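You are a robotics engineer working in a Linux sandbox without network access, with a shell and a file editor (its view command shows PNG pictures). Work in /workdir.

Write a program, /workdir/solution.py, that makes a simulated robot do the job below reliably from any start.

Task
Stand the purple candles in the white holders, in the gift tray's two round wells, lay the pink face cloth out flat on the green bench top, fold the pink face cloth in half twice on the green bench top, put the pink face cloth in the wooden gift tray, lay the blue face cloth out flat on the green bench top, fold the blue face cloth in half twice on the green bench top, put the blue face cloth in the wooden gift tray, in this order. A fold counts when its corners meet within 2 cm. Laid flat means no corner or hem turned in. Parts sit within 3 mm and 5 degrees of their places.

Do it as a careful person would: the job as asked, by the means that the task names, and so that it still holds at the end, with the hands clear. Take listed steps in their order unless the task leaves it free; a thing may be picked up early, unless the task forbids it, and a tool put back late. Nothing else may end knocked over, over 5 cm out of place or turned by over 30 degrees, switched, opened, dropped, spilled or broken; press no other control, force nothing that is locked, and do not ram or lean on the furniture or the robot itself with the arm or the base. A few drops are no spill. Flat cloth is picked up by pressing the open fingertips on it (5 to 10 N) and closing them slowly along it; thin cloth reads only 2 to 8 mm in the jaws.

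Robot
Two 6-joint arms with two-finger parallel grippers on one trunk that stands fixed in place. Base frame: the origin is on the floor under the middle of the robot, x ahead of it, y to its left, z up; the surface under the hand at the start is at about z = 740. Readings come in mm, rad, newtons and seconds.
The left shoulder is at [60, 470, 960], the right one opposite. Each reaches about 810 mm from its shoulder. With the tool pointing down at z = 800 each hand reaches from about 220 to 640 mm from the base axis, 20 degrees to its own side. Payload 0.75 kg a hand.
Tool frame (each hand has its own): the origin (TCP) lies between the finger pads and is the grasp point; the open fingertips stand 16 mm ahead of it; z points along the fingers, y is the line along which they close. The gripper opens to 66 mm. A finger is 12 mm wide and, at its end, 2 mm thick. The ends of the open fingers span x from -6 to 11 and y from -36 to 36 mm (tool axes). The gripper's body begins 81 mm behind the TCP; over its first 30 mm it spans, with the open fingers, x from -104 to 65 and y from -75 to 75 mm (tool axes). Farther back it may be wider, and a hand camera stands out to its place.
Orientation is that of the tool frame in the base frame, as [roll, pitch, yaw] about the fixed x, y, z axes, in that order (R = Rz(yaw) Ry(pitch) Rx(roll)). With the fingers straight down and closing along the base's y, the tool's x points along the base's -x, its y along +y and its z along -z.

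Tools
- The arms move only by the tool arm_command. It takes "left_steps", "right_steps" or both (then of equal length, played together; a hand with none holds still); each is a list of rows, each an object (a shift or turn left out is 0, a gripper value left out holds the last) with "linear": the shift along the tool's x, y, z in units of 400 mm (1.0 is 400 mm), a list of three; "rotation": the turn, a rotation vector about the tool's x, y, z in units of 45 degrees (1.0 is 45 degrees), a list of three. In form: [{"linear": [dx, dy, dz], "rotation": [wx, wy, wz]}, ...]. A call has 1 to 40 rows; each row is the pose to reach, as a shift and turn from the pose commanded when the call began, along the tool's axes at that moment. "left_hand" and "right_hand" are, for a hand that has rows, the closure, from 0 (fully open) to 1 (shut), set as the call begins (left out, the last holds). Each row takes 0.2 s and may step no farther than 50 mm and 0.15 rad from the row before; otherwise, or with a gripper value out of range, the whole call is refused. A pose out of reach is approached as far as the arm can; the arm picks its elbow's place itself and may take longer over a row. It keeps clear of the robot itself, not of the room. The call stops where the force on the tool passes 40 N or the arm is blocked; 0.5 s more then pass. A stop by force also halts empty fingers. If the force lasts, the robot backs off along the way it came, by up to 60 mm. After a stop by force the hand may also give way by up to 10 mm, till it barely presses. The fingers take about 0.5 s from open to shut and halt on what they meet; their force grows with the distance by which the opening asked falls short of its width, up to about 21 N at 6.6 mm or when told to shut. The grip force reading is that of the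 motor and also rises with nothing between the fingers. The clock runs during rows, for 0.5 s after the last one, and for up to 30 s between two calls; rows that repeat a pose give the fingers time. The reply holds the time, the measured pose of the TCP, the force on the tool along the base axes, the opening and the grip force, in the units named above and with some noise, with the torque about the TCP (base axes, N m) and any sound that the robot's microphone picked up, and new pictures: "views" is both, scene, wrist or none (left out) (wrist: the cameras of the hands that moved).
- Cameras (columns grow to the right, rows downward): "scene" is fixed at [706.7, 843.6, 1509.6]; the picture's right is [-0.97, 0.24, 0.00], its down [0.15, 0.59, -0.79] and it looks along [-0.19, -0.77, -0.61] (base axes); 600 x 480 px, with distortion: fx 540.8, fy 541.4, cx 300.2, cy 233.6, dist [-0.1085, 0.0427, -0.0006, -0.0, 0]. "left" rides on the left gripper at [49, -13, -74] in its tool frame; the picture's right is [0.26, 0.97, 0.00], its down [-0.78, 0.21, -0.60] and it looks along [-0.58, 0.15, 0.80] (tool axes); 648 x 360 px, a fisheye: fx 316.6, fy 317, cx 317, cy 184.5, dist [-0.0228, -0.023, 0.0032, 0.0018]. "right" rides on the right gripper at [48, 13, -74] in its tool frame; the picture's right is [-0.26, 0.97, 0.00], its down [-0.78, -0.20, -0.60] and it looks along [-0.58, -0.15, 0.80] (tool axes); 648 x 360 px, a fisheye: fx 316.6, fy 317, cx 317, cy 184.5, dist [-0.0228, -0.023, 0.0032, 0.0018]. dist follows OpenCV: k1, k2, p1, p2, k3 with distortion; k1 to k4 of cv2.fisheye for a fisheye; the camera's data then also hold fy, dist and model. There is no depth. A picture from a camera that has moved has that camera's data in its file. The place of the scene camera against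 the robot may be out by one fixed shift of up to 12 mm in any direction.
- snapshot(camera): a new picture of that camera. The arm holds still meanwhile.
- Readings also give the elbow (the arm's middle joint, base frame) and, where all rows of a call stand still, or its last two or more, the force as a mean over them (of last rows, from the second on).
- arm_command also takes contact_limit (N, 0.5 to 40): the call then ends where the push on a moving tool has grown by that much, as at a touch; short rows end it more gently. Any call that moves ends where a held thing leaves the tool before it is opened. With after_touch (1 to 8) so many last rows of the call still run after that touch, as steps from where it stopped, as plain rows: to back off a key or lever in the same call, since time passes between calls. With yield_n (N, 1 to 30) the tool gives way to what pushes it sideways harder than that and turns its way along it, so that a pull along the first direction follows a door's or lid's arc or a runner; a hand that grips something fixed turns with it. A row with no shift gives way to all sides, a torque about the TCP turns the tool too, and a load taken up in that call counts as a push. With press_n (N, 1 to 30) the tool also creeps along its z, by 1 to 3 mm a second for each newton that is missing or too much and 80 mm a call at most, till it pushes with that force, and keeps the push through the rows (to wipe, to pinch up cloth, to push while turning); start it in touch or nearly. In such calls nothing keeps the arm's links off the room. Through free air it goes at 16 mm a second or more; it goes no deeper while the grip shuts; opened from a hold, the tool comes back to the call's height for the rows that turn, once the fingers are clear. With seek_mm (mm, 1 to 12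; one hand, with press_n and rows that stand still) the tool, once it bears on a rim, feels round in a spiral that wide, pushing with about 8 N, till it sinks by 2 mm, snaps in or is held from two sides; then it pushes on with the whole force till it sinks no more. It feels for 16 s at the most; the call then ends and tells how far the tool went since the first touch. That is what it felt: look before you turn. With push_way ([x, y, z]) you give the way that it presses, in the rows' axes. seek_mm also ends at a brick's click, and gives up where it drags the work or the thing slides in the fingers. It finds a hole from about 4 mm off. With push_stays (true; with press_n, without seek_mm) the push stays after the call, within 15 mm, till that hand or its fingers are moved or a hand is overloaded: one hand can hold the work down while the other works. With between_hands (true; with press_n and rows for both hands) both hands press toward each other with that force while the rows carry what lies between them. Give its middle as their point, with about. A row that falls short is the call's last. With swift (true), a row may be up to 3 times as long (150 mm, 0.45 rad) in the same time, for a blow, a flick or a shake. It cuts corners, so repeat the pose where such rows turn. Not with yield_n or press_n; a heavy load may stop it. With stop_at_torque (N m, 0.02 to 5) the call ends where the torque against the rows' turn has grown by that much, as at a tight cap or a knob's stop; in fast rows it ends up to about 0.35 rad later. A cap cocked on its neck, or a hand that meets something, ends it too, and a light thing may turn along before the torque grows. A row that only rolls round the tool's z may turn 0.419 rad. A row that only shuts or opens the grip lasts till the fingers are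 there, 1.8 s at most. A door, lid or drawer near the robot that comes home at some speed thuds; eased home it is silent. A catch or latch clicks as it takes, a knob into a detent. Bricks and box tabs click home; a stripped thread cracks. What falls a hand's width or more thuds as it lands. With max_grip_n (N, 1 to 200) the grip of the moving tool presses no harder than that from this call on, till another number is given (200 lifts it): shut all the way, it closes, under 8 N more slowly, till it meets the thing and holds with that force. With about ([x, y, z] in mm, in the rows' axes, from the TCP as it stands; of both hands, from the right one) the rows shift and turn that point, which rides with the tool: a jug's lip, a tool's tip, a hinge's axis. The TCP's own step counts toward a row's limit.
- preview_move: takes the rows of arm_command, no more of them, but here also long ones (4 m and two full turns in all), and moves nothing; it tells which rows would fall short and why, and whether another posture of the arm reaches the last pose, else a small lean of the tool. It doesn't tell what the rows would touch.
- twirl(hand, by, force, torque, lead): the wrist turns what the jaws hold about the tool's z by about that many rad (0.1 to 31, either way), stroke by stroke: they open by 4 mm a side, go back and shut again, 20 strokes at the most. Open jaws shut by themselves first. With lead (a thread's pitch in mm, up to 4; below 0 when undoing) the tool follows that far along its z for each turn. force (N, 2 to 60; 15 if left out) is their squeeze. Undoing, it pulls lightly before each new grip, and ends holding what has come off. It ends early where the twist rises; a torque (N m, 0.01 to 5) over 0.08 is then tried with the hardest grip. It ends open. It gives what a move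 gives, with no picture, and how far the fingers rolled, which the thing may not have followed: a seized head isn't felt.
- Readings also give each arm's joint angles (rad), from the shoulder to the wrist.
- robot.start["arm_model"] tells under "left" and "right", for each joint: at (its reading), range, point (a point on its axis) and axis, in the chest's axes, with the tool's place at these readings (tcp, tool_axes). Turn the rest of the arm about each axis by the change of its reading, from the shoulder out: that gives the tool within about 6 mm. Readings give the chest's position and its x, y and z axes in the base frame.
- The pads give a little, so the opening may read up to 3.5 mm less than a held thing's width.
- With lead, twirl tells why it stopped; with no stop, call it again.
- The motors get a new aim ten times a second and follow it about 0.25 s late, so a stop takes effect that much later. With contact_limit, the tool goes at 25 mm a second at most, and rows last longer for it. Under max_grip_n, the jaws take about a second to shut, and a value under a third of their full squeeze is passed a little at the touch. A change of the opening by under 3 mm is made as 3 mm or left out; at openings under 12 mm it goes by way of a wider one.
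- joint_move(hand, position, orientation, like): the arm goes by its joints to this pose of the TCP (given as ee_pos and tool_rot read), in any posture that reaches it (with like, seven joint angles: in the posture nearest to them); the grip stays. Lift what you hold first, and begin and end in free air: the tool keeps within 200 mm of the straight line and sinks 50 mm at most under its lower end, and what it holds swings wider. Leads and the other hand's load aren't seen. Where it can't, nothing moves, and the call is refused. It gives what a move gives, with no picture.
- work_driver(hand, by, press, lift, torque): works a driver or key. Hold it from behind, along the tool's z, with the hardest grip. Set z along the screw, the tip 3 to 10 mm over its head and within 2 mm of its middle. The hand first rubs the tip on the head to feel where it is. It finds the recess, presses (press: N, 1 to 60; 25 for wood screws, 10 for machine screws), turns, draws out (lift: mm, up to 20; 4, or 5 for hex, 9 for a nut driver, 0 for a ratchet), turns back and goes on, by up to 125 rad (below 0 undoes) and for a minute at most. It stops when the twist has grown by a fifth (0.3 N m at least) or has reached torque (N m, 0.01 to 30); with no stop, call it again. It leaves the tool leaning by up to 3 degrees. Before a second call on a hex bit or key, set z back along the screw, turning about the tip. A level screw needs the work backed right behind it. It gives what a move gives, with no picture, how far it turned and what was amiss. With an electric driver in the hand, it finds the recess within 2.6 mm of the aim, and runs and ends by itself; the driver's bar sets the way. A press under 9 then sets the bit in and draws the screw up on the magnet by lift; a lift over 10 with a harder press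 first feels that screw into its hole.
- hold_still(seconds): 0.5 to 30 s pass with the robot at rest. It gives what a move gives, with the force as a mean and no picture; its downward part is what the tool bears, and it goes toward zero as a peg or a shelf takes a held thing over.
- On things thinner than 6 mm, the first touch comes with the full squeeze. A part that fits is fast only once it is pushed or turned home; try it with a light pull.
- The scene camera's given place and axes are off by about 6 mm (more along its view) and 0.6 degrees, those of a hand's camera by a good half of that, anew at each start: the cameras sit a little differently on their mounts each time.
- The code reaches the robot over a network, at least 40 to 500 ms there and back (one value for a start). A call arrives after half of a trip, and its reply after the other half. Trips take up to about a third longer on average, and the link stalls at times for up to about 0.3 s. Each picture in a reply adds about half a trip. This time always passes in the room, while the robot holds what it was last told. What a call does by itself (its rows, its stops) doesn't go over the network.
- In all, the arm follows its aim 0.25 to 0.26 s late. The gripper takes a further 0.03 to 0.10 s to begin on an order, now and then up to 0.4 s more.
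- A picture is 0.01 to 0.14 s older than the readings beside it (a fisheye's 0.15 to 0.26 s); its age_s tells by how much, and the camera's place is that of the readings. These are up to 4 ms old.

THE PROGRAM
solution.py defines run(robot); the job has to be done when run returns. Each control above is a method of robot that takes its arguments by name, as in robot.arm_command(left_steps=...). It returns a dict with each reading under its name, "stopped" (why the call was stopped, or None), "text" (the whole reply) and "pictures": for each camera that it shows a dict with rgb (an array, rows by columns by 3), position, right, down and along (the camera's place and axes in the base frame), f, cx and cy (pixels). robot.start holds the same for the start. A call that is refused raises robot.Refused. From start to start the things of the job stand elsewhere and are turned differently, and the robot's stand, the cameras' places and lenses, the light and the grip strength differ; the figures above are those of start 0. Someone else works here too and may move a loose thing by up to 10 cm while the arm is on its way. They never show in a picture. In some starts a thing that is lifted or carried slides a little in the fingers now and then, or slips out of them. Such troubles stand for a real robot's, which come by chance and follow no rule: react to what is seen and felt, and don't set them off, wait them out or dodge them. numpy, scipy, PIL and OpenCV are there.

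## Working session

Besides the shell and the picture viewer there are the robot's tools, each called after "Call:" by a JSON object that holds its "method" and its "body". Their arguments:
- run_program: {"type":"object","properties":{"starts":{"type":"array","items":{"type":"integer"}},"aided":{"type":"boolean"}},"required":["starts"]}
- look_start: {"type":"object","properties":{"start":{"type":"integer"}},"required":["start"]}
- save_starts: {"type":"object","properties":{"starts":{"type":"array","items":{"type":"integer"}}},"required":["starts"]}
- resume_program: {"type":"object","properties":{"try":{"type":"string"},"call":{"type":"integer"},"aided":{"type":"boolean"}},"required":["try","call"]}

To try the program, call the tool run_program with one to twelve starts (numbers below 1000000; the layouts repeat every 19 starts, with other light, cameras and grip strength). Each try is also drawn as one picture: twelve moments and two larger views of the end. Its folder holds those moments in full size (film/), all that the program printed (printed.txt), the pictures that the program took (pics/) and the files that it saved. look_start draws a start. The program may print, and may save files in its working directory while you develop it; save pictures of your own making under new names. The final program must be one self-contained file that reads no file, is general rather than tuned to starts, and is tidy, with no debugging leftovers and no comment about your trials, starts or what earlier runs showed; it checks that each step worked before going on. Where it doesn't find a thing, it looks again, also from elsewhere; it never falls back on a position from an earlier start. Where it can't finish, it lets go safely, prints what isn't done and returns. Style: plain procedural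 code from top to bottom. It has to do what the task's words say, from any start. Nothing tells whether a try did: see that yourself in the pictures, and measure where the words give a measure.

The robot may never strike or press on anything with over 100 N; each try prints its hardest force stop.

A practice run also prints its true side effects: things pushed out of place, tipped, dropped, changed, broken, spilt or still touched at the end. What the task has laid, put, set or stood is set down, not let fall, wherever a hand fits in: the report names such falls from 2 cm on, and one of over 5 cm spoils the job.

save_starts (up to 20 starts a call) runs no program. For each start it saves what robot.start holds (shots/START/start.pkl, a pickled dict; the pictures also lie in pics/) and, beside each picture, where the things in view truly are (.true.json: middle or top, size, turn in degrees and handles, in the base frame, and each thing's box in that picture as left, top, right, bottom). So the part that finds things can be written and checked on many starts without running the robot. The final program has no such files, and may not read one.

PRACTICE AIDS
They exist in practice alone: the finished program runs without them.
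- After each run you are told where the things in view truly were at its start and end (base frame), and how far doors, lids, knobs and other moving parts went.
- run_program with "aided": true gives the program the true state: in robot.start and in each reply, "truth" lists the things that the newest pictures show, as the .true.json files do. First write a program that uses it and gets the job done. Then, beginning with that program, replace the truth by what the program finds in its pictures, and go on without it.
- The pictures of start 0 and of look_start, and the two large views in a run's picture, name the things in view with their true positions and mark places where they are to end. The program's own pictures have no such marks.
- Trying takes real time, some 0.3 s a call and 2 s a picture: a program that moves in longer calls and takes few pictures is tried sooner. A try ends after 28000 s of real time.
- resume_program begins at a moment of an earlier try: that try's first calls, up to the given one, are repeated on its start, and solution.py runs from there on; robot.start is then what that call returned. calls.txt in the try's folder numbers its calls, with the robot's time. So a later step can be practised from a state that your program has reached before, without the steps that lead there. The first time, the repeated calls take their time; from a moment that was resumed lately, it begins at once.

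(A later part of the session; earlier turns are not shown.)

View /workdir/runs/042_start2/film.png

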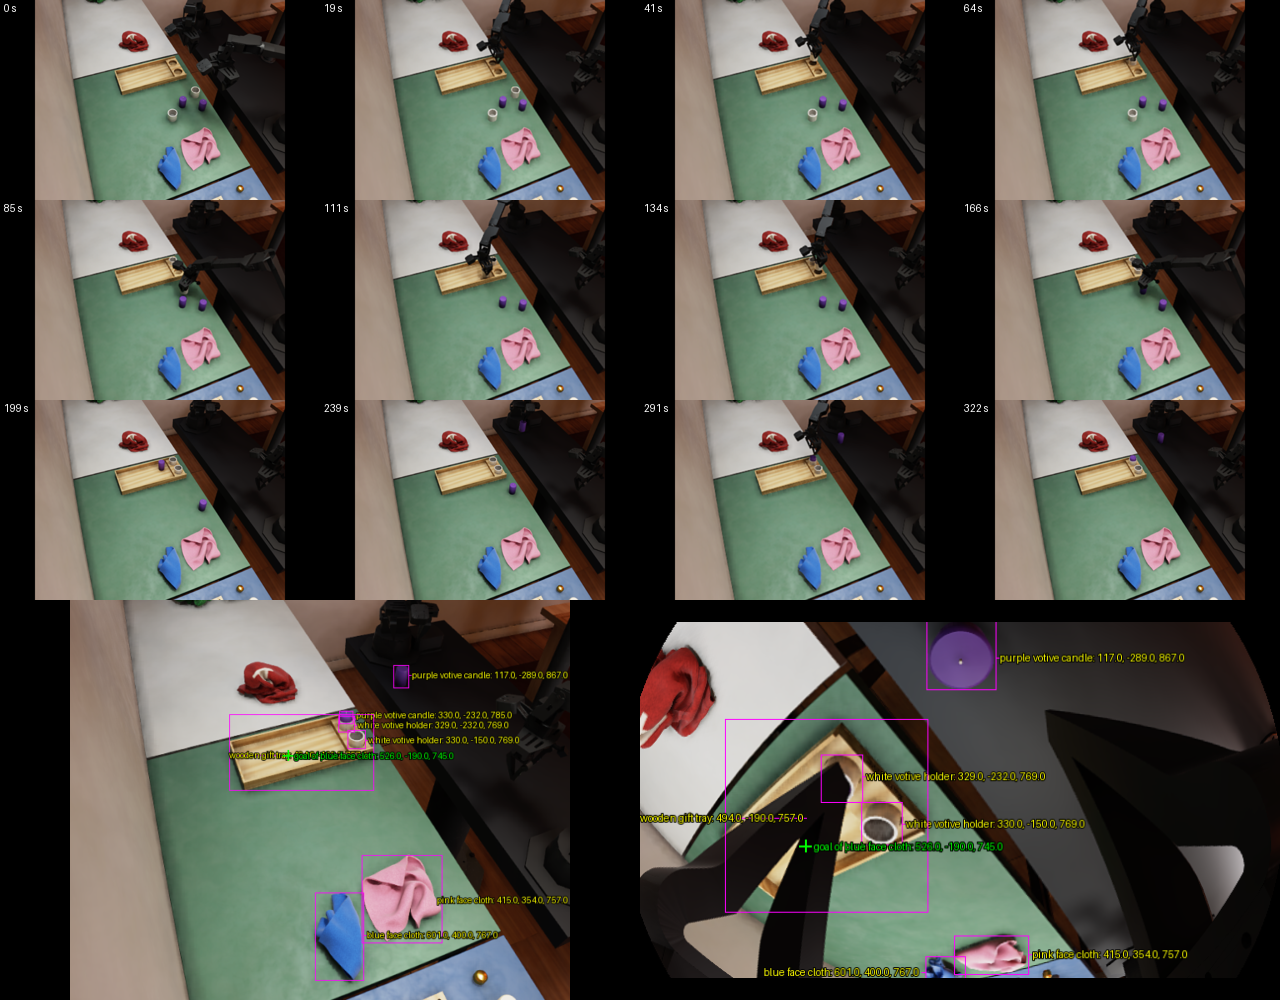

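```bash
cd /workdir; ls; cat build.sh; wc -l src/*.py; cat src/p0_head.py
```

```text
__pycache__
build.sh
dev
last.sh
pics
runs
sheet.py
shots
solution.py
src
src_029
src_031
src_036
src_037
src_038
src_039
src_040
src_041
start0
tools_sheet.py
view
#!/bin/bash
# usage: build.sh experiment.py [run call]   (dev build with logging)
cd /workdir; cat src/p*.py $1 dev/wrap.py > solution.py
if [ -n "$2" ]; then python3 - "$2" "$3" >> solution.py <<'PY'
import sys, json, pickle
run, n = 'runs/' + sys.argv[1], int(sys.argv[2])
L = [json.loads(l) for l in open(run + '/log.jsonl')]
e = [x for x in L[:n + 1] if 'rig' in x][-1]
s = int(run.split('start')[1].split('_')[0])
model = e['rig']['left'].get('model') and {h: e['rig'][h]['model'] for h in ('left', 'right')} or pickle.load(open(f'shots/{s % 19}/start.pkl', 'rb'))['arm_model']
print('STATE = ' + repr({'rig': e['rig'], 'world': e['world'], 'model': model}))
PY
fi
python3 -m py_compile solution.py && date
   74 src/p0_head.py
  242 src/p1_motion.py
  385 src/p2_vision.py
  372 src/p3_parts.py
  180 src/p4_seecloth.py
  486 src/p5_cloth.py
  127 src/p6_job.py
 1866 total
"""Pack the gift tray: stand the candles in their holders in the wells, then flatten, fold and pack both face cloths.

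Lengths are in mm and angles in rad. A pose is [x, y, z, yaw, lean_x, lean_y]: the TCP, the turn about the vertical
(0: the fingers close along y and the camera looks along x) and the lean of the fingers away from straight down.
"""
import itertools

import cv2
import numpy as np
from scipy.ndimage import binary_fill_holes, maximum_filter1d
from scipy.optimize import least_squares
from scipy.spatial.transform import Rotation

HANDS = ('left', 'right')
SIDE = {'left': 1.0, 'right': -1.0}
TABLE = 740.0
UP = np.array([0.0, 0.0, 1.0])
FINGERTIP = np.array([3.0, 0.0, 16.0])   # middle between the fingertips, tool frame
OPEN = 66.0
ROW_SHIFT, ROW_TURN = 49.0, 0.147        # the most that one row steps
WRIST_TO_TCP = 200.0
ARM, REACH = 605.0, 585.0                # shoulder to wrist: stretched out, and with a reserve
LOWEST_UPPER_ARM = 0.19
STAND_FRONT = 170.0
# How far each joint's aim must lead it against friction.
PLAY = np.array([3.3, 11.5, 0.0, 8.0, 3.0, 3.5, 3.0]) / 1000
# How far the joints' readings and the shoulder's place may be off, and the posture in which this matters least.
ARM_DOUBT = np.array([0.016, 0.008, 0.001, 0.01, 0.05, 0.03, 0.05, 5.0, 3.0, 1.5])
FOLDED_ARM = np.array([0.3, 0.25, 0.0, 1.9, 0.0, 1.0, 0.0])
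# The outermost points of a hand, tool frame.
HULL = np.array([[x, y * sign, z] for sign in (-1, 1) for x, y, z in
                 [(0, 45, -24), (0, 68, -55), (0, 75, -85), (85, 25, -85), (80, 25, -115), (-104, 25, -90),
                  (35, 35, -200), (-35, 35, -200)]], float)

BENCH_HALF = np.array([350.0, 425.0])
TRAY_HALF = np.array([200.0, 90.0])      # tray frame: x from the wells' end to the far end, z from the bench top
TRAY_WALL, TRAY_HEIGHT, TRAY_FLOOR = 7.0, 34.0, 5.0
BLOCK_END, BLOCK_HEIGHT = -130.0, 24.0
WELLS, WELL_RADIUS = np.array([[-165.2, -41.6], [-165.2, 41.6]]), 25.3
HOLDER_BORE = 20.3
# A part is gripped so far below its top; rim and floor are the heights of the hollow that it goes into.
PARTS = {'holder': {'radius': 24.3, 'height': 48.0, 'grip': 25.0, 'rim': 24.0, 'floor': 5.0},
         'candle': {'radius': 19.3, 'height': 62.0, 'grip': 21.0, 'rim': 53.0, 'floor': 10.0}}

CLOTH, LAYER = 257.0, 5.5                # a face cloth's side and thickness
THIN = 3.6                               # a single layer reads less than this in the jaws
SPOTS = {'pink': 106.0, 'blue': -40.0}   # where along the tray each cloth is to lie
MOVES = 120                              # the most moves spent on one cloth
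# Looks at a hold: the distance back, the distance past the place, how far to search.
FAR_LOOK, NEAR_LOOK = (115.0, 0.0, 40), (45.0, 15.0, 16)
# How close a fold's corners must look.
MEET = {'after one fold': 20.0, 'after two folds': 19.3, 'in the tray': 18.5}
# Where the uppermost corner is to lie, from the lowest (forward, left): by hand in the first fold, and in the second.
OFFSETS = {'left': (-2.0, -12.5), 'right': (2.5, 9.0), 'second': (5.0, 8.5)}
# How far an upper half creeps to the right as it is laid, for each mm of the cloth's y and each rad of its yaw.
CREEP = (0.047, 34.0)
# How far a finger that slides under a folded cloth takes the lowest corner along (forward, left).
PUSHED_IN = (7.0, 4.5)
# The sides, their tolerance and the largest misfit of a cloth: flat, folded once, folded twice and in the tray.
SHAPES = [((CLOTH, CLOTH), 16.0, 12.5), ((131.5, 261.0), 16.0, 19.0),
          ((136.0, 142.0), 16.0, 22.0), ((129.0, 135.0), 17.0, 24.0)]

BENCH_GREEN = np.array([-0.21, 0.0, -0.21])   # logarithms of its red, green and blue, against its green
HUES = {'pink': (-14, 30, 0.10), 'purple': (38, 85, 0.20), 'blue': (105, 165, 0.16),   # from, to, least chroma
        'green': (180, 255, 0.13), 'wood': (-85, -38, 0.12)}

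rig = {}      # the robot and, for each hand, its readings and its calibration
world = {}    # what has been found on the bench


class GiveUp(Exception):
    """A step could not be finished."""
```

```bash
cd /workdir; cat src/p1_motion.py src/p2_vision.py
```

```text
# ---------------------------------------------------------------- geometry

def turn(vector):
    return Rotation.from_rotvec(vector).as_matrix()


def rotation_vector(matrix):
    return Rotation.from_matrix(matrix).as_rotvec()


def heading(angle):
    return np.array([np.cos(angle), np.sin(angle)])


def bearing(vector):
    return np.arctan2(vector[1], vector[0])


def wrap(angle):
    return (angle + np.pi) % (2 * np.pi) - np.pi


def length(vector):
    return np.linalg.norm(vector, axis=-1)


def unit(vector):
    return vector / (np.linalg.norm(vector, axis=-1, keepdims=True) + 1e-9)


def turned(vector, angle):
    return turn(UP * angle)[:2, :2] @ vector


def leaning(lean):
    return turn([lean[1], -lean[0], 0.0])


def tool_axes(pose):
    return leaning(pose[4:]) @ turn(UP * pose[3]) @ np.diag([-1.0, 1.0, -1.0])


def yaw_and_lean(axes):
    lean = unit(axes[:2, 2]) * np.arccos(np.clip(-axes[2, 2], -1.0, 1.0))
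    return bearing(-(leaning(-lean) @ axes)[:, 0]), lean


def wrist_offset(hand, pose):
    return pose[:3] - WRIST_TO_TCP * tool_axes(pose)[:, 2] - rig[hand]['shoulder']


def in_reach(hand, pose):
    wrist = wrist_offset(hand, pose)
    upper_arm = np.arcsin(wrist[2] / length(wrist)) + np.arccos(min(1.0, length(wrist) / ARM))
    return length(wrist) <= REACH and upper_arm >= LOWEST_UPPER_ARM


def arm_bearing(hand, xy):
    return bearing(xy[:2] - rig[hand]['shoulder'][:2])


def pose_at(hand, tip, yaw, lean=(0.0, 0.0)):
    """The pose with the fingertips at tip; the yaw is taken within the wrist's range."""
    middle = arm_bearing(hand, np.asarray(tip, float))
    pose = np.r_[tip, middle + wrap(yaw - middle), lean]
    pose[:3] -= tool_axes(pose) @ FINGERTIP
    return pose


def rolled_pose(hand, tip, yaw, lean, roll):
    """A pose that leans forward about the closing line, and is then rolled (a lean vector) as a whole."""
    return pose_at(hand, tip, *yaw_and_lean(leaning(roll) @ tool_axes(np.r_[tip, yaw, lean * heading(yaw)])))


def reaching(hand, tip, yaw, lean=(0.0, 0.0)):
    """The pose at this lean, or leaning as much farther away from the shoulder as the reach needs."""
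    outward = heading(arm_bearing(hand, np.asarray(tip, float)))
    for angle in np.arange(0.0, 1.2, 0.035):
        pose = pose_at(hand, tip, yaw, lean + angle * outward)
        if in_reach(hand, pose):
            break
    return pose


def tip_of(pose):
    return pose[:3] + tool_axes(pose) @ FINGERTIP


def shifted(pose, shift):
    return pose + np.r_[shift, 0.0, 0.0, 0.0]


def backed(pose, distance):
    return shifted(pose, -distance * tool_axes(pose)[:, 2])


# ---------------------------------------------------------------- readings and moves

def jacobian(hand, angles):
    """The TCP's shift and turn for a turn of each joint."""
    model = rig[hand]['model']
    points, axes = np.array([*model['point'], model['tcp']], float), np.array(model['axis'], float)
    for joint, change in enumerate(angles - model['at']):
        rotation = turn(axes[joint] * change)
        points[joint:] = points[joint] + (points[joint:] - points[joint]) @ rotation.T
        axes[joint:] = axes[joint:] @ rotation.T
    return np.vstack([np.cross(axes, points[-1] - points[:-1]).T, axes.T])


def misreading(hand, angles):
    """The shift and turn from the pose that is read at these joint angles to the true one."""
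    return np.hstack([jacobian(hand, angles), np.eye(6, 3)]) @ rig[hand]['offsets'] + rig[hand]['nudge']


def update_pose(hand):
    """Turn a hand's readings into its true pose."""
    arm = rig[hand]
    error, middle = misreading(hand, arm['angles']), arm_bearing(hand, arm['read_at'])
    arm['axes'] = turn(error[3:]) @ arm['read_axes']
    yaw, lean = yaw_and_lean(arm['axes'])
    arm['pose'] = np.r_[arm['read_at'] + error[:3], middle + wrap(yaw - middle), lean]


def take_readings(reply):
    for hand in HANDS:
        if hand + '_ee_pos' in reply:
            arm = rig[hand]
            arm['read_at'] = np.array(reply[hand + '_ee_pos'], float)
            arm['read_axes'] = Rotation.from_euler('xyz', reply[hand + '_tool_rot']).as_matrix()
            arm['angles'], arm['width'] = np.array(reply[hand + '_joint angles']), reply[hand + '_width']
            update_pose(hand)
    return reply


def set_up(robot):
    rig.clear()
    world.clear()
    world.update(filled=[None, None], misses={corner: [] for corner in OFFSETS})
    rig.update(robot=robot, scene_shift=np.zeros(3), scene_turn=np.eye(3), cast={})
    for hand in HANDS:
        model = robot.start['arm_model'][hand]
        rig[hand] = {'model': model, 'shoulder': np.add(robot.start['chest position'], model['point'][1]),
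                     'offsets': np.zeros(10), 'nudge': np.zeros(6), 'mount': np.zeros(3), 'lead': np.zeros(7)}
    take_readings(robot.hold_still(seconds=0.5))
    for hand in HANDS:
        rig[hand]['sent_axes'] = rig[hand]['read_axes']


def rows_through(hand, poses):
    """The rows that take the hand through true poses, with the aims leading the joints the way they turn."""
    arm, rows = rig[hand], []
    angles, lead, wanted, sent = arm['angles'], arm['lead'], arm['lead'], arm['sent_axes']
    weight, place, axes = np.array([1.0, 1.0, 1.0, 200.0, 200.0, 200.0]), arm['read_at'], arm['read_axes']
    for before, pose in zip([arm['pose']] + poses, poses):
        rates = jacobian(hand, angles)
        step = np.r_[pose[:3] - before[:3], rotation_vector(tool_axes(pose) @ tool_axes(before).T)]
        change = np.linalg.lstsq(rates * weight[:, None], step * weight, rcond=0.02)[0]
        angles, wanted = angles + change, np.clip(wanted + 8.0 * change, -PLAY, PLAY)
        lead = lead + np.clip(wanted - lead, -PLAY, PLAY)
        extra = rates @ (lead - arm['lead']) - misreading(hand, angles)
        shift, twist = pose[:3] + extra[:3] - place, rotation_vector(turn(extra[3:]) @ tool_axes(pose) @ axes.T)
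        excess = max(1.0, length(shift) / ROW_SHIFT, length(twist) / ROW_TURN)
        place, axes = place + shift / excess, turn(twist / excess) @ axes
        rows.append({'linear': (sent.T @ (place - arm['read_at']) / 400.0).tolist(),
                     'rotation': (rotation_vector(sent.T @ axes @ arm['read_axes'].T @ sent) / (np.pi / 4)).tolist()})
    arm['lead'] = lead
    return rows


def send(rows, grip, options):
    """One arm_command; grip is the opening, for all hands that have rows or by hand."""
    for hand in rows:
        options[hand + '_steps'] = rows[hand]
        opening = grip.get(hand) if isinstance(grip, dict) else grip
        if opening is not None:
            options[hand + '_hand'] = float(np.clip(1.0 - opening / OPEN, 0.0, 1.0))
    reply = take_readings(rig['robot'].arm_command(**options))
    for hand in rows:
        arm = rig[hand]
        arm['sent_axes'] = arm['sent_axes'] @ turn(np.array(rows[hand][-1]['rotation']) * np.pi / 4)
        astray = length(rotation_vector(arm['sent_axes'].T @ arm['read_axes'])) > 0.12
        if astray or 'measured' in (reply['stopped'] or ''):
            arm['sent_axes'], arm['lead'] = arm['read_axes'], np.zeros(7)
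    return reply


def move(paths, speed=190.0, grip=None, rest=0, views=None, **options):
    """Move hands together through lists of poses of equal length; speed (mm/s) may be given for each leg."""
    hands = list(paths)
    legs = np.array([[rig[hand]['pose']] + list(paths[hand]) for hand in hands]).transpose(1, 0, 2)
    speeds = np.broadcast_to(speed, len(legs) - 1)
    steps = []
    for start, end, leg_speed in zip(legs, legs[1:], speeds):
        swing = np.abs(end[:, 3] - start[:, 3]) + length(end[:, 4:] - start[:, 4:])
        count = int(np.ceil(max(length(end[:, :3] - start[:, :3]).max() / (0.2 * leg_speed), swing.max() / 0.12, 1)))
        steps += [start + (end - start) * k / count for k in range(1, count + 1)]
    steps += [steps[-1]] * max(rest, 2 - len(steps))
    for first in range(0, len(steps), 40):
        part = steps[first:first + 40]
        rows = {hand: rows_through(hand, [step[k] for step in part]) for k, hand in enumerate(hands)}
        last = {'views': views} if views and first + 40 >= len(steps) else {}
        reply = send(rows, grip, {**options, **last})
        if reply['stopped']:
            break
    return reply


def go(hand, *poses, **options):
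    return move({hand: poses}, **options)


def stay(hands, rows=2, grip=None, **options):
    """Keep the commanded poses while the fingers move or the tool presses."""
    still = [{'linear': [0.0, 0.0, 0.0], 'rotation': [0.0, 0.0, 0.0]}] * rows
    return send({hand: still for hand in hands}, grip, options)


def raised(hand, height):
    """The hand's present pose with the fingertips at least this high over the bench."""
    pose = rig[hand]['pose']
    tip = tip_of(pose)
    return pose if tip[2] >= TABLE + height else reaching(hand, at_height(tip[:2], height), pose[3], pose[4:])


def parking_pose(hand):
    """Turned in along the stand, where the arm hides nothing of the bench."""
    yaw = -1.25 * SIDE[hand]
    return pose_at(hand, at_height(rig[hand]['shoulder'][:2] + 200.0 * heading(yaw), 250.0), yaw)


def park(hands=HANDS, views=None):
    """Lift the hands and take them out of the scene camera's way."""
    def away():
        return [hand for hand in hands if length(rig[hand]['pose'][:3] - parking_pose(hand)[:3]) > 45.0]

    reply = move({hand: [raised(hand, 130.0), parking_pose(hand)] for hand in away() or hands[:1]}, views=views)
    for height in (130.0, 60.0):
        for hand in away():
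            reply = go(hand, raised(hand, height), parking_pose(hand), views=views)
    return reply


# ---------------------------------------------------------------- pictures

def picture(camera, reply=None):
    """A camera's picture (from the reply, else a new one) with its calibrated place and its colour maps."""
    if reply is None or camera not in (reply.get('pictures') or {}):
        reply = rig['robot'].snapshot(camera=camera)
    pic = dict(reply['pictures'][camera], camera=camera)
    pic['axes'] = np.array([pic['right'], pic['down'], pic['along']], float)
    pic['position'] = np.array(pic['position'], float)
    if camera == 'scene':
        pic['position'] += rig['scene_shift']
        pic['axes'] = pic['axes'] @ rig['scene_turn'].T
    else:
        arm = pic['arm'] = dict(rig[camera])
        change = arm['axes'] @ arm['read_axes'].T
        pic['position'] = arm['pose'][:3] + change @ (pic['position'] - arm['read_at']) + arm['axes'] @ arm['mount']
        pic['axes'] = pic['axes'] @ change.T
    pic['log'] = np.log(cv2.GaussianBlur(np.asarray(pic['rgb'], np.float32), (0, 0), 0.8) + 8.0)
    pic['log'] -= rig['cast'].get(camera, 0.0)
    red, blue = pic['log'][..., 0] - pic['log'][..., 1], pic['log'][..., 2] - pic['log'][..., 1]
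    pic.update(red=red, blue=blue, hue=np.degrees(np.arctan2(blue, red)), chroma=np.hypot(red, blue),
               greenness=-(red + blue) / 2)
    dark = ((pic['log'].max(axis=2) < np.log(46.0)) & ((blue < 0.15) | (pic['chroma'] < 0.25))).astype(np.uint8)
    pic['dark'] = cv2.morphologyEx(dark, cv2.MORPH_OPEN, np.ones((7, 7), np.uint8)) > 0
    return pic


def colour(pic, name):
    low, high, chroma = HUES[name]
    in_hue = (pic['hue'] - low) % 360 < high - low
    return (in_hue & (pic['chroma'] > chroma) & (pic['log'].max(axis=2) > np.log(36.0))).astype(np.float32)


def balance_colours():
    """Take each camera's colour cast from how it shows the green bench top."""
    for camera in ('scene',) + HANDS:
        pic = picture(camera, rig['robot'].start)
        green = pic['log'][colour(pic, 'green') > 0]
        if len(green) > 5000:
            rig['cast'][camera] = (np.median(green - green[:, 1:2], axis=0) - BENCH_GREEN).astype(np.float32)


def project(pic, points):
    x, y, z = np.moveaxis((points - pic['position']) @ pic['axes'].T, -1, 0)
    k = pic['dist']
    if pic['model'] == 'fisheye':
        radius = np.hypot(x, y) + 1e-9
        angle = np.arctan2(radius, z)
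        scale = angle * np.polyval([k[3], k[2], k[1], k[0], 1.0], np.minimum(angle, 1.3) ** 2) / radius
        u, v = x * scale, y * scale
    else:
        x, y = x / np.maximum(z, 1.0), y / np.maximum(z, 1.0)
        square = x * x + y * y
        scale = np.polyval([k[4], k[1], k[0], 1.0], square)
        u = x * scale + 2 * k[2] * x * y + k[3] * (square + 2 * x * x)
        v = y * scale + 2 * k[3] * x * y + k[2] * (square + 2 * y * y)
    return np.stack([pic['cx'] + pic['f'] * u, pic['cy'] + pic['fy'] * v], axis=-1)


def sample(image, pixels, outside=0.0):
    pixels = pixels.astype(np.float32)
    return cv2.remap(np.asarray(image, np.float32), pixels[..., 0], pixels[..., 1], cv2.INTER_LINEAR,
                     borderValue=outside)


def grid(low, high, step):
    """Points of a plan of the bench: the first index runs along x, the second along y."""
    return np.stack(np.meshgrid(np.arange(low[0], high[0], step), np.arange(low[1], high[1], step), indexing='ij'), -1)


def at_height(xy, height):
    xy = np.asarray(xy, float)
    return np.concatenate([xy, np.full(xy.shape[:-1] + (1,), TABLE + height)], axis=-1)


def plan_view(pic, image, points, height, outside=0.0):
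    return sample(image, project(pic, at_height(points, height)), outside)


def biggest_patch(mask):
    count, labels, stats, _ = cv2.connectedComponentsWithStats(mask.astype(np.uint8))
    return labels == 1 + np.argmax(stats[1:, cv2.CC_STAT_AREA]) if count > 1 else np.zeros(mask.shape, bool)


# ---------------------------------------------------------------- fitting models to edges

def line_edges(start, end, count):
    points = np.linspace(start, end, 2 * count + 1)[1::2]
    return np.stack([points, points + unit(np.subtract(end, start))], axis=1)


def circle_edges(middle, radius, count, arc=(0.0, 2 * np.pi)):
    angles = np.linspace(*arc, count, endpoint=False)[:, None] + [0.0, 0.03]
    return np.add(middle, radius * np.stack([np.cos(angles), np.sin(angles), 0 * angles], axis=-1))


def displaced(points, motion, pivot):
    return pivot + (points - pivot) @ turn(motion[:3]).T + motion[3:]


def fit_edges(pic, edges, pivot, spread, widths, motion=np.zeros(6), hidden=None):
    """The rigid motion (turn about pivot, shift) that lays a model's edges on the picture's, and how many then fit."""
    blind = cv2.dilate((pic['dark'] if hidden is None else pic['dark'] | hidden).astype(np.uint8), np.ones((7, 7)))
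    index = np.arange(len(edges))
    for width in widths:
        pixels = project(pic, displaced(edges, motion, pivot))
        normals = unit(pixels[:, 1] - pixels[:, 0])[:, ::-1] * [-1.0, 1.0]
        offsets = np.arange(-width - 1.0, width + 1.1, 0.5)
        across = pixels[:, :1] + normals[:, None] * offsets[:, None]
        profile, offsets = np.exp(sample(pic['log'], across)), offsets[2:-2]
        profile /= profile.mean(axis=(1, 2), keepdims=True)
        unseen = sample(blind, across, 1.0)[:, 2:-2] > 0
        contrast = length(profile[:, 4:] - profile[:, :-4]) * ~unseen
        best = np.clip((contrast * np.exp(-0.5 * (offsets / width) ** 2)).argmax(axis=1), 1, len(offsets) - 2)
        before, peak, after = (contrast[index, best + k] for k in (-1, 0, 1))
        found = (peak > 0.1) & (peak >= np.maximum(before, after)) & ~unseen[:, len(offsets) // 2]
        offset = offsets[best] + 0.25 * (before - after) / np.minimum(before - 2 * peak + after, -1e-6)
        targets, normals = (pixels[:, 0] + normals * offset[:, None])[found], normals[found]

        def misses(trial):
            gaps = ((project(pic, displaced(edges[found, 0], trial, pivot)) - targets) * normals).sum(axis=1)
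            return np.r_[np.sign(gaps) * np.sqrt(2 * np.log1p((gaps / 0.7) ** 2)) * 0.5, trial / spread]

        result = least_squares(misses, motion, x_scale=spread, max_nfev=20)
        motion = result.x
    return motion, int((np.abs(result.fun[:-6]) < 0.6).sum())


# ---------------------------------------------------------------- the tray, the bench and the hands' calibration

def from_tray(points):
    """Tray frame to base frame."""
    x, y, yaw = world['tray']
    return np.asarray(points, float) @ turn(UP * yaw).T + [x, y, TABLE]


def to_tray(points):
    x, y, yaw = world['tray']
    return (np.asarray(points, float) - [x, y, TABLE]) @ turn(UP * yaw)


def tray_outline(pic):
    """Samples of the tray's outline as this camera sees it, and the outward directions there (tray frame)."""
    eye = to_tray(pic['position'])
    edges, outward = [], []
    for axis, sign in itertools.product((0, 1), (-1, 1)):
        out = np.eye(3)[axis] * sign
        along = np.eye(3)[1 - axis] * TRAY_HALF[1 - axis]
        top = BLOCK_HEIGHT if (axis, sign) == (0, -1) else TRAY_HEIGHT
        middle = out * TRAY_HALF[axis] + UP * (0.0 if eye @ out > TRAY_HALF[axis] else top)
        edges.append(line_edges(middle - along, middle + along, 30 if axis else 18))
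        outward += [out] * len(edges[-1])
    return np.concatenate(edges), np.array(outward)


def tray_edges(pic):
    (x, y), wall, top, block = TRAY_HALF, TRAY_WALL, TRAY_HEIGHT, BLOCK_HEIGHT
    edges = [tray_outline(pic)[0], line_edges([x - wall, wall - y, top], [x - wall, y - wall, top], 12),
             line_edges([BLOCK_END, wall - y, block], [BLOCK_END, y - wall, block], 14)]
    for sign in (-1, 1):
        edges.append(line_edges([-x, sign * (y - wall), top], [x - wall, sign * (y - wall), top], 30))
        if sign * to_tray(pic['position'])[1] > y:
            edges.append(line_edges([-x, sign * y, top], [x, sign * y, top], 30))
    for well, filled in zip(WELLS, world['filled']):
        if not filled:
            edges.append(circle_edges(np.r_[well, block], WELL_RADIUS, 36))
    return from_tray(np.concatenate(edges))


def align_tray(pic, pivot, spread, hidden=None):
    """The motion of the tray's model that fits the picture: first by its colour against the bench, then by edges."""
    outline, outward = tray_outline(pic)
    woodness = (colour(pic, 'wood') - colour(pic, 'green')) * (1.0 if hidden is None else ~hidden)
    random = np.random.default_rng(0)
    motion, scatter, fits = np.zeros(6), spread * 1.3, []
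    for margin in (20.0, 16.0, 12.0, 9.0, 7.0, 5.0, 4.0, 3.0, 3.0, 2.0, 2.0, 2.0):
        probes = from_tray(np.array([outline[:, 0] - outward * margin, outline[:, 0] + outward * margin]))
        trials = motion + random.normal(size=(400, 6)) * scatter
        swung = np.einsum('tij,spj->tspi', turn(trials[:, :3]), probes - pivot)
        pixels = project(pic, pivot + swung + trials[:, None, None, 3:])
        smooth = cv2.GaussianBlur(woodness, (0, 0), 0.4 * margin)
        scores = (sample(smooth, pixels[:, 0]) - sample(smooth, pixels[:, 1])).sum(axis=1)
        best = trials[np.argsort(0.5 * ((trials / spread) ** 2).sum(axis=1) - scores)[:25]]
        motion, scatter = best.mean(axis=0), 0.4 * scatter + 0.6 * best.std(axis=0)
    for start in [motion, np.zeros(6), *best[:3]]:
        fits.append(fit_edges(pic, tray_edges(pic), pivot, spread, (5, 3, 2, 2), start, hidden))
    return max(fits, key=lambda fit: fit[1])


def find_bench(pic):
    """Find the green top in a scene picture and level the camera by its edges; False if it doesn't show."""
    points = grid((100.0, -900.0), (1200.0, 900.0), 3.0)
    green = (plan_view(pic, colour(pic, 'green'), points, 0.0) > 0.5).astype(np.uint8)
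    green = biggest_patch(cv2.morphologyEx(green, cv2.MORPH_OPEN, np.ones((3, 3))))
    if green.sum() < 15000:
        return False
    middle = at_height(np.percentile(points[green], [0.1, 99.9], axis=0).mean(axis=0), 0.0)
    corners = middle + np.array([[-1, -1, 0], [1, -1, 0], [1, 1, 0], [-1, 1, 0]]) * np.r_[BENCH_HALF, 0.0]
    edges = np.concatenate([line_edges(corners[k - 1], corners[k], 50) for k in range(4)])
    smooth = cv2.GaussianBlur(colour(pic, 'green'), (0, 0), 1.0)
    mask = dict(pic, log=smooth[..., None] * np.ones(3), dark=np.zeros_like(pic['dark']))
    motion, count = fit_edges(mask, edges, middle, np.array([0.012, 0.012, 0.03, 30.0, 30.0, 20.0]), (20, 12, 7, 4, 3))
    dbg('bench', count, np.degrees(motion[:3]), motion[3:])
    if count < 60:
        return False
    levelling = turn(-motion[:3] * [1, 1, 0])
    rig['scene_turn'] = levelling @ rig['scene_turn']
    offset = pic['position'] - middle - motion[3:]
    rig['scene_shift'] = rig['scene_shift'] + UP * (TABLE + (levelling @ offset)[2] - pic['position'][2])
    world['bench'] = (pic['position'] - levelling @ offset)[:2] + [-BENCH_HALF, BENCH_HALF]
    return True


def find_tray(pic):
    """Find the tray in a scene picture; False if it doesn't show."""
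    points = grid(*world['bench'], 3.0)
    wood = cv2.blur(plan_view(pic, colour(pic, 'wood'), points, TRAY_HEIGHT / 2), (5, 5)) > 0.3
    wood = biggest_patch(cv2.morphologyEx(wood.astype(np.uint8), cv2.MORPH_OPEN, np.ones((21, 21))))
    known, guesses, fits = world.get('tray'), [], []
    if wood.sum() > 2000:
        middle, sides, angle = cv2.minAreaRect(points[wood].astype(np.float32))
        yaw = np.radians(angle) + (np.pi / 2 if sides[1] > sides[0] else 0.0)
        guesses = [np.r_[middle, wrap(yaw + end)] for end in (0.0, np.pi)]
    if known is not None:
        guesses = [known] + [guess for guess in guesses if np.cos(guess[2] - known[2]) > 0.0]
    for guess in guesses:
        world['tray'] = guess
        motion, count = align_tray(pic, at_height(guess[:2], 0.0), np.array([0.003, 0.003, 0.03, 8.0, 8.0, 0.5]))
        fits.append((count, guess + motion[[3, 4, 2]]))
    count, found = max(fits, key=lambda fit: fit[0], default=(0, None))
    if count > 90 and known is not None and abs(found[0] - known[0]) < 13.0:
        found[0] = known[0]   # shadows pass for the tray's ends, so only a clear shift along it counts
    world['tray'] = found if count > 90 else known
    dbg('tray', [f[0] for f in fits], found)
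    return count > 90


def on_bench(xy, margin):
    low, high = world['bench']
    return np.all((xy > low + margin) & (xy < high - margin), axis=-1)


def calibrate_mount(hand, pic):
    """Correct the camera's place on the hand by where the tips of the open fingers show."""
    arm, step = rig[hand], 0.25
    outline = grid((-10.0, -8.0), (16.1, 12.1), step)
    x, y = outline[..., 0], outline[..., 1]
    finger = ((y > 0) & (x < 8.0 - 0.33 * y) & (y > -0.45 * (2.0 + x))).astype(np.float32)
    tips = []
    for sign in (-1, 1):
        window = (grid((-18.0, -16.0), (24.1, 20.1), step) + [0.0, OPEN / 2]) * [1, sign]
        points = np.concatenate([window, np.full(window.shape[:2] + (1,), FINGERTIP[2])], axis=-1)
        seen = sample(pic['log'].max(axis=2) < np.log(62.0), project(pic, arm['pose'][:3] + points @ arm['axes'].T))
        _, quality, _, (column, row) = cv2.minMaxLoc(cv2.matchTemplate(seen, finger, cv2.TM_CCOEFF_NORMED))
        if quality < 0.8:
            return False
        tips.append([row * step - 8.0, sign * (OPEN / 2 + column * step - 8.0), FINGERTIP[2]])
    eye = arm['axes'].T @ (pic['position'] - arm['pose'][:3])
    scale = OPEN / (tips[1][1] - tips[0][1])
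    arm['mount'] = arm['mount'] + UP * FINGERTIP[2] - (np.mean(tips, axis=0) - eye) * scale - eye
    return True


def nudge_hand(hand, motion):
    """Take a motion of the tray's model about the TCP as an error of the hand's pose where it now is."""
    rig[hand]['nudge'] = rig[hand]['nudge'] - np.r_[turn(-motion[:3]) @ motion[3:], motion[:3]]
    update_pose(hand)


def forget_nudges():
    for hand in HANDS:
        rig[hand]['nudge'] = np.zeros(6)
        update_pose(hand)


def sightlines(hand, reply):
    """A hand's readings with its camera's lines of sight to the tray's edges (tool frame)."""
    arm, pic = rig[hand], picture(hand, reply)
    points = tray_edges(pic)[::4, 0]
    points = points[sample(np.ones(pic['dark'].shape), project(pic, points)[None])[0] > 0.5]
    return dict(arm, hand=hand, points=points, rays=unit(points - pic['position']) @ arm['axes'],
                eye=(pic['position'] - arm['pose'][:3]) @ arm['axes'])


def calibrate_arms(views):
    """Find the offsets of both arms and the shift of the scene camera with which all views of the tray agree."""
    doubts = np.r_[ARM_DOUBT, ARM_DOUBT, 10.0, 10.0, 0.01]

    def misses(values):
        rig['left']['offsets'], rig['right']['offsets'] = values[:10], values[10:20]
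        gaps = [values / doubts] + [misreading(hand, FOLDED_ARM)[:3] / 2.0 for hand in HANDS]
        for view in views:
            error = misreading(view['hand'], view['angles'])
            axes = turn(error[3:]) @ view['read_axes']
            to_points = view['points'] + values[20:] - (view['read_at'] + error[:3] + axes @ view['eye'])
            gaps.append(np.cross(to_points, view['rays'] @ axes.T).ravel() * np.sqrt(8.0 / len(to_points)))
        return np.concatenate(gaps)

    forget_nudges()
    values = least_squares(misses, np.zeros(len(doubts)), x_scale=doubts).x
    dbg('calibrated', np.degrees(values[:7]), values[7:10], np.degrees(values[10:17]), values[17:], 'cost %.1f' % (misses(values) ** 2).sum())
    for hand, offsets in zip(HANDS, values[:20].reshape(2, 10)):
        rig[hand]['offsets'] = offsets
        update_pose(hand)
    rig['scene_shift'] = rig['scene_shift'] + values[20:]
    world['tray'], world['bench'] = world['tray'] + values[20:] * [1, 1, 0], world['bench'] + values[20:22]


# ---------------------------------------------------------------- holders and candles

def ring_mean(image, inner, outer, step):
    reach = int(np.ceil(outer / step))
    radius = length(grid((-reach, -reach), (reach + 1, reach + 1), 1.0)) * step
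    kernel = ((radius >= inner) & (radius <= outer)).astype(np.float32)
    return cv2.filter2D(image, -1, kernel / kernel.sum())


def part_scores(pic, kind, points, step, foot=0.0, height=None):
    """For each point of a plan, how much the picture looks like an upright part standing there (0 to 1)."""
    radius, height = PARTS[kind]['radius'], height or PARTS[kind]['height']
    if kind == 'candle':
        top, middle, low = (plan_view(pic, colour(pic, 'purple'), points, foot + height * k) for k in (1.0, 0.65, 0.3))
        body = np.minimum.reduce([ring_mean(view, 0.0, radius - 2.0, step) for view in (top, middle, low)])
        return body - 0.4 * ring_mean(top, radius + 1.0, radius + 6.0, step)
    grey = ((pic['greenness'] < 0.12) & (pic['chroma'] < 0.33) & ~pic['dark']).astype(np.float32)
    grey, light = (plan_view(pic, image, points, foot + height) for image in (grey, pic['log'].min(axis=2)))
    rim = ring_mean(light, HOLDER_BORE + 0.5, radius - 0.5, step)
    contrast = np.minimum(rim - ring_mean(light, 13.0, HOLDER_BORE - 2.0, step),
                          rim - ring_mean(light, radius + 2.0, radius + 7.0, step))
    return ring_mean(grey, 0.0, radius, step) * np.tanh(np.maximum(contrast, 0.0) / 0.3)


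def beyond_tray(xy):
    """How far a place lies outside the tray's outline; below 0 within it."""
    return (np.abs(to_tray(at_height(xy, 0.0))[..., :2]) - TRAY_HALF).max(axis=-1)


def ground_at(xy):
    """The height of what a loose part stands on: the bench, the tray's floor or the block with the wells."""
    return (beyond_tray(xy) < 0.0) * np.where(to_tray(at_height(xy, 0.0))[..., 0] < BLOCK_END, BLOCK_HEIGHT, TRAY_FLOOR)


def find_parts(pic, kind, low, high, step=2.0):
    """Places of up to two loose parts that stand upright within a rectangle, the clearest first."""
    points = grid(np.subtract(low, 35.0), np.add(high, 35.0), step)
    inside = np.all((points >= low) & (points <= high), axis=-1) & on_bench(points, -15.0)
    inside &= np.abs(beyond_tray(points)) > 8.0
    seated, scores, places = covered_by(pic, filled_wells([kind])), 0.0, []
    for foot in (0.0, TRAY_FLOOR, BLOCK_HEIGHT):
        loose = inside & (ground_at(points) == foot) & (plan_view(pic, seated, points, foot + PARTS[kind]['height']) == 0)
        scores = scores + part_scores(pic, kind, points, step, foot) * loose
    while len(places) < 2 and scores.max() > 0.4:
        places.append(points.reshape(-1, 2)[scores.argmax()])
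        dbg('quiet', kind, places[-1], scores.max())
        scores = scores * (length(points - places[-1]) > 36.0)
    return places


def part_edges(kind, top, axis, eye):
    """The edges of a part, seen from eye, whose top face has its middle at top."""
    radius, height = PARTS[kind]['radius'], PARTS[kind]['height']
    frame = turn(np.cross(UP, axis))
    view = frame.T @ (eye - top)
    facing, half = bearing(view), np.arccos(min(1.0, radius / length(view[:2])))
    if kind == 'holder':
        edges = [circle_edges(-0.5 * UP, radius - 0.2, 48), circle_edges(-0.7 * UP, HOLDER_BORE, 48)]
    else:
        edges = [circle_edges(0.0 * UP, radius - 1.4, 24, (facing - 1.1, facing + 1.1)),
                 circle_edges(-1.2 * UP, radius, 40, (facing + 1.5, facing + 2 * np.pi - 1.5))]
    if half > 0.5:
        edges.append(circle_edges((2.5 - height) * UP, radius - 0.5, 16, (facing - 0.8 * half, facing + 0.8 * half)))
        for sign in (-1, 1):
            side = np.r_[radius * heading(facing + sign * half), 0.0]
            edges.append(line_edges(side - 8.0 * UP, side + (6.0 - height) * UP, 8))
    return top + np.concatenate(edges) @ frame.T


def fit_part(pic, kind, top, axis, spread):
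    """Refine the middle of a part's top face and its axis; also gives how many edge points fit."""
    for widths in ((10, 6, 4), (3, 2, 2)):
        motion, count = fit_edges(pic, part_edges(kind, top, axis, pic['position']), top, spread, widths)
        top, axis = top + motion[3:], turn(motion[:3]) @ axis
    return top, axis, count
```

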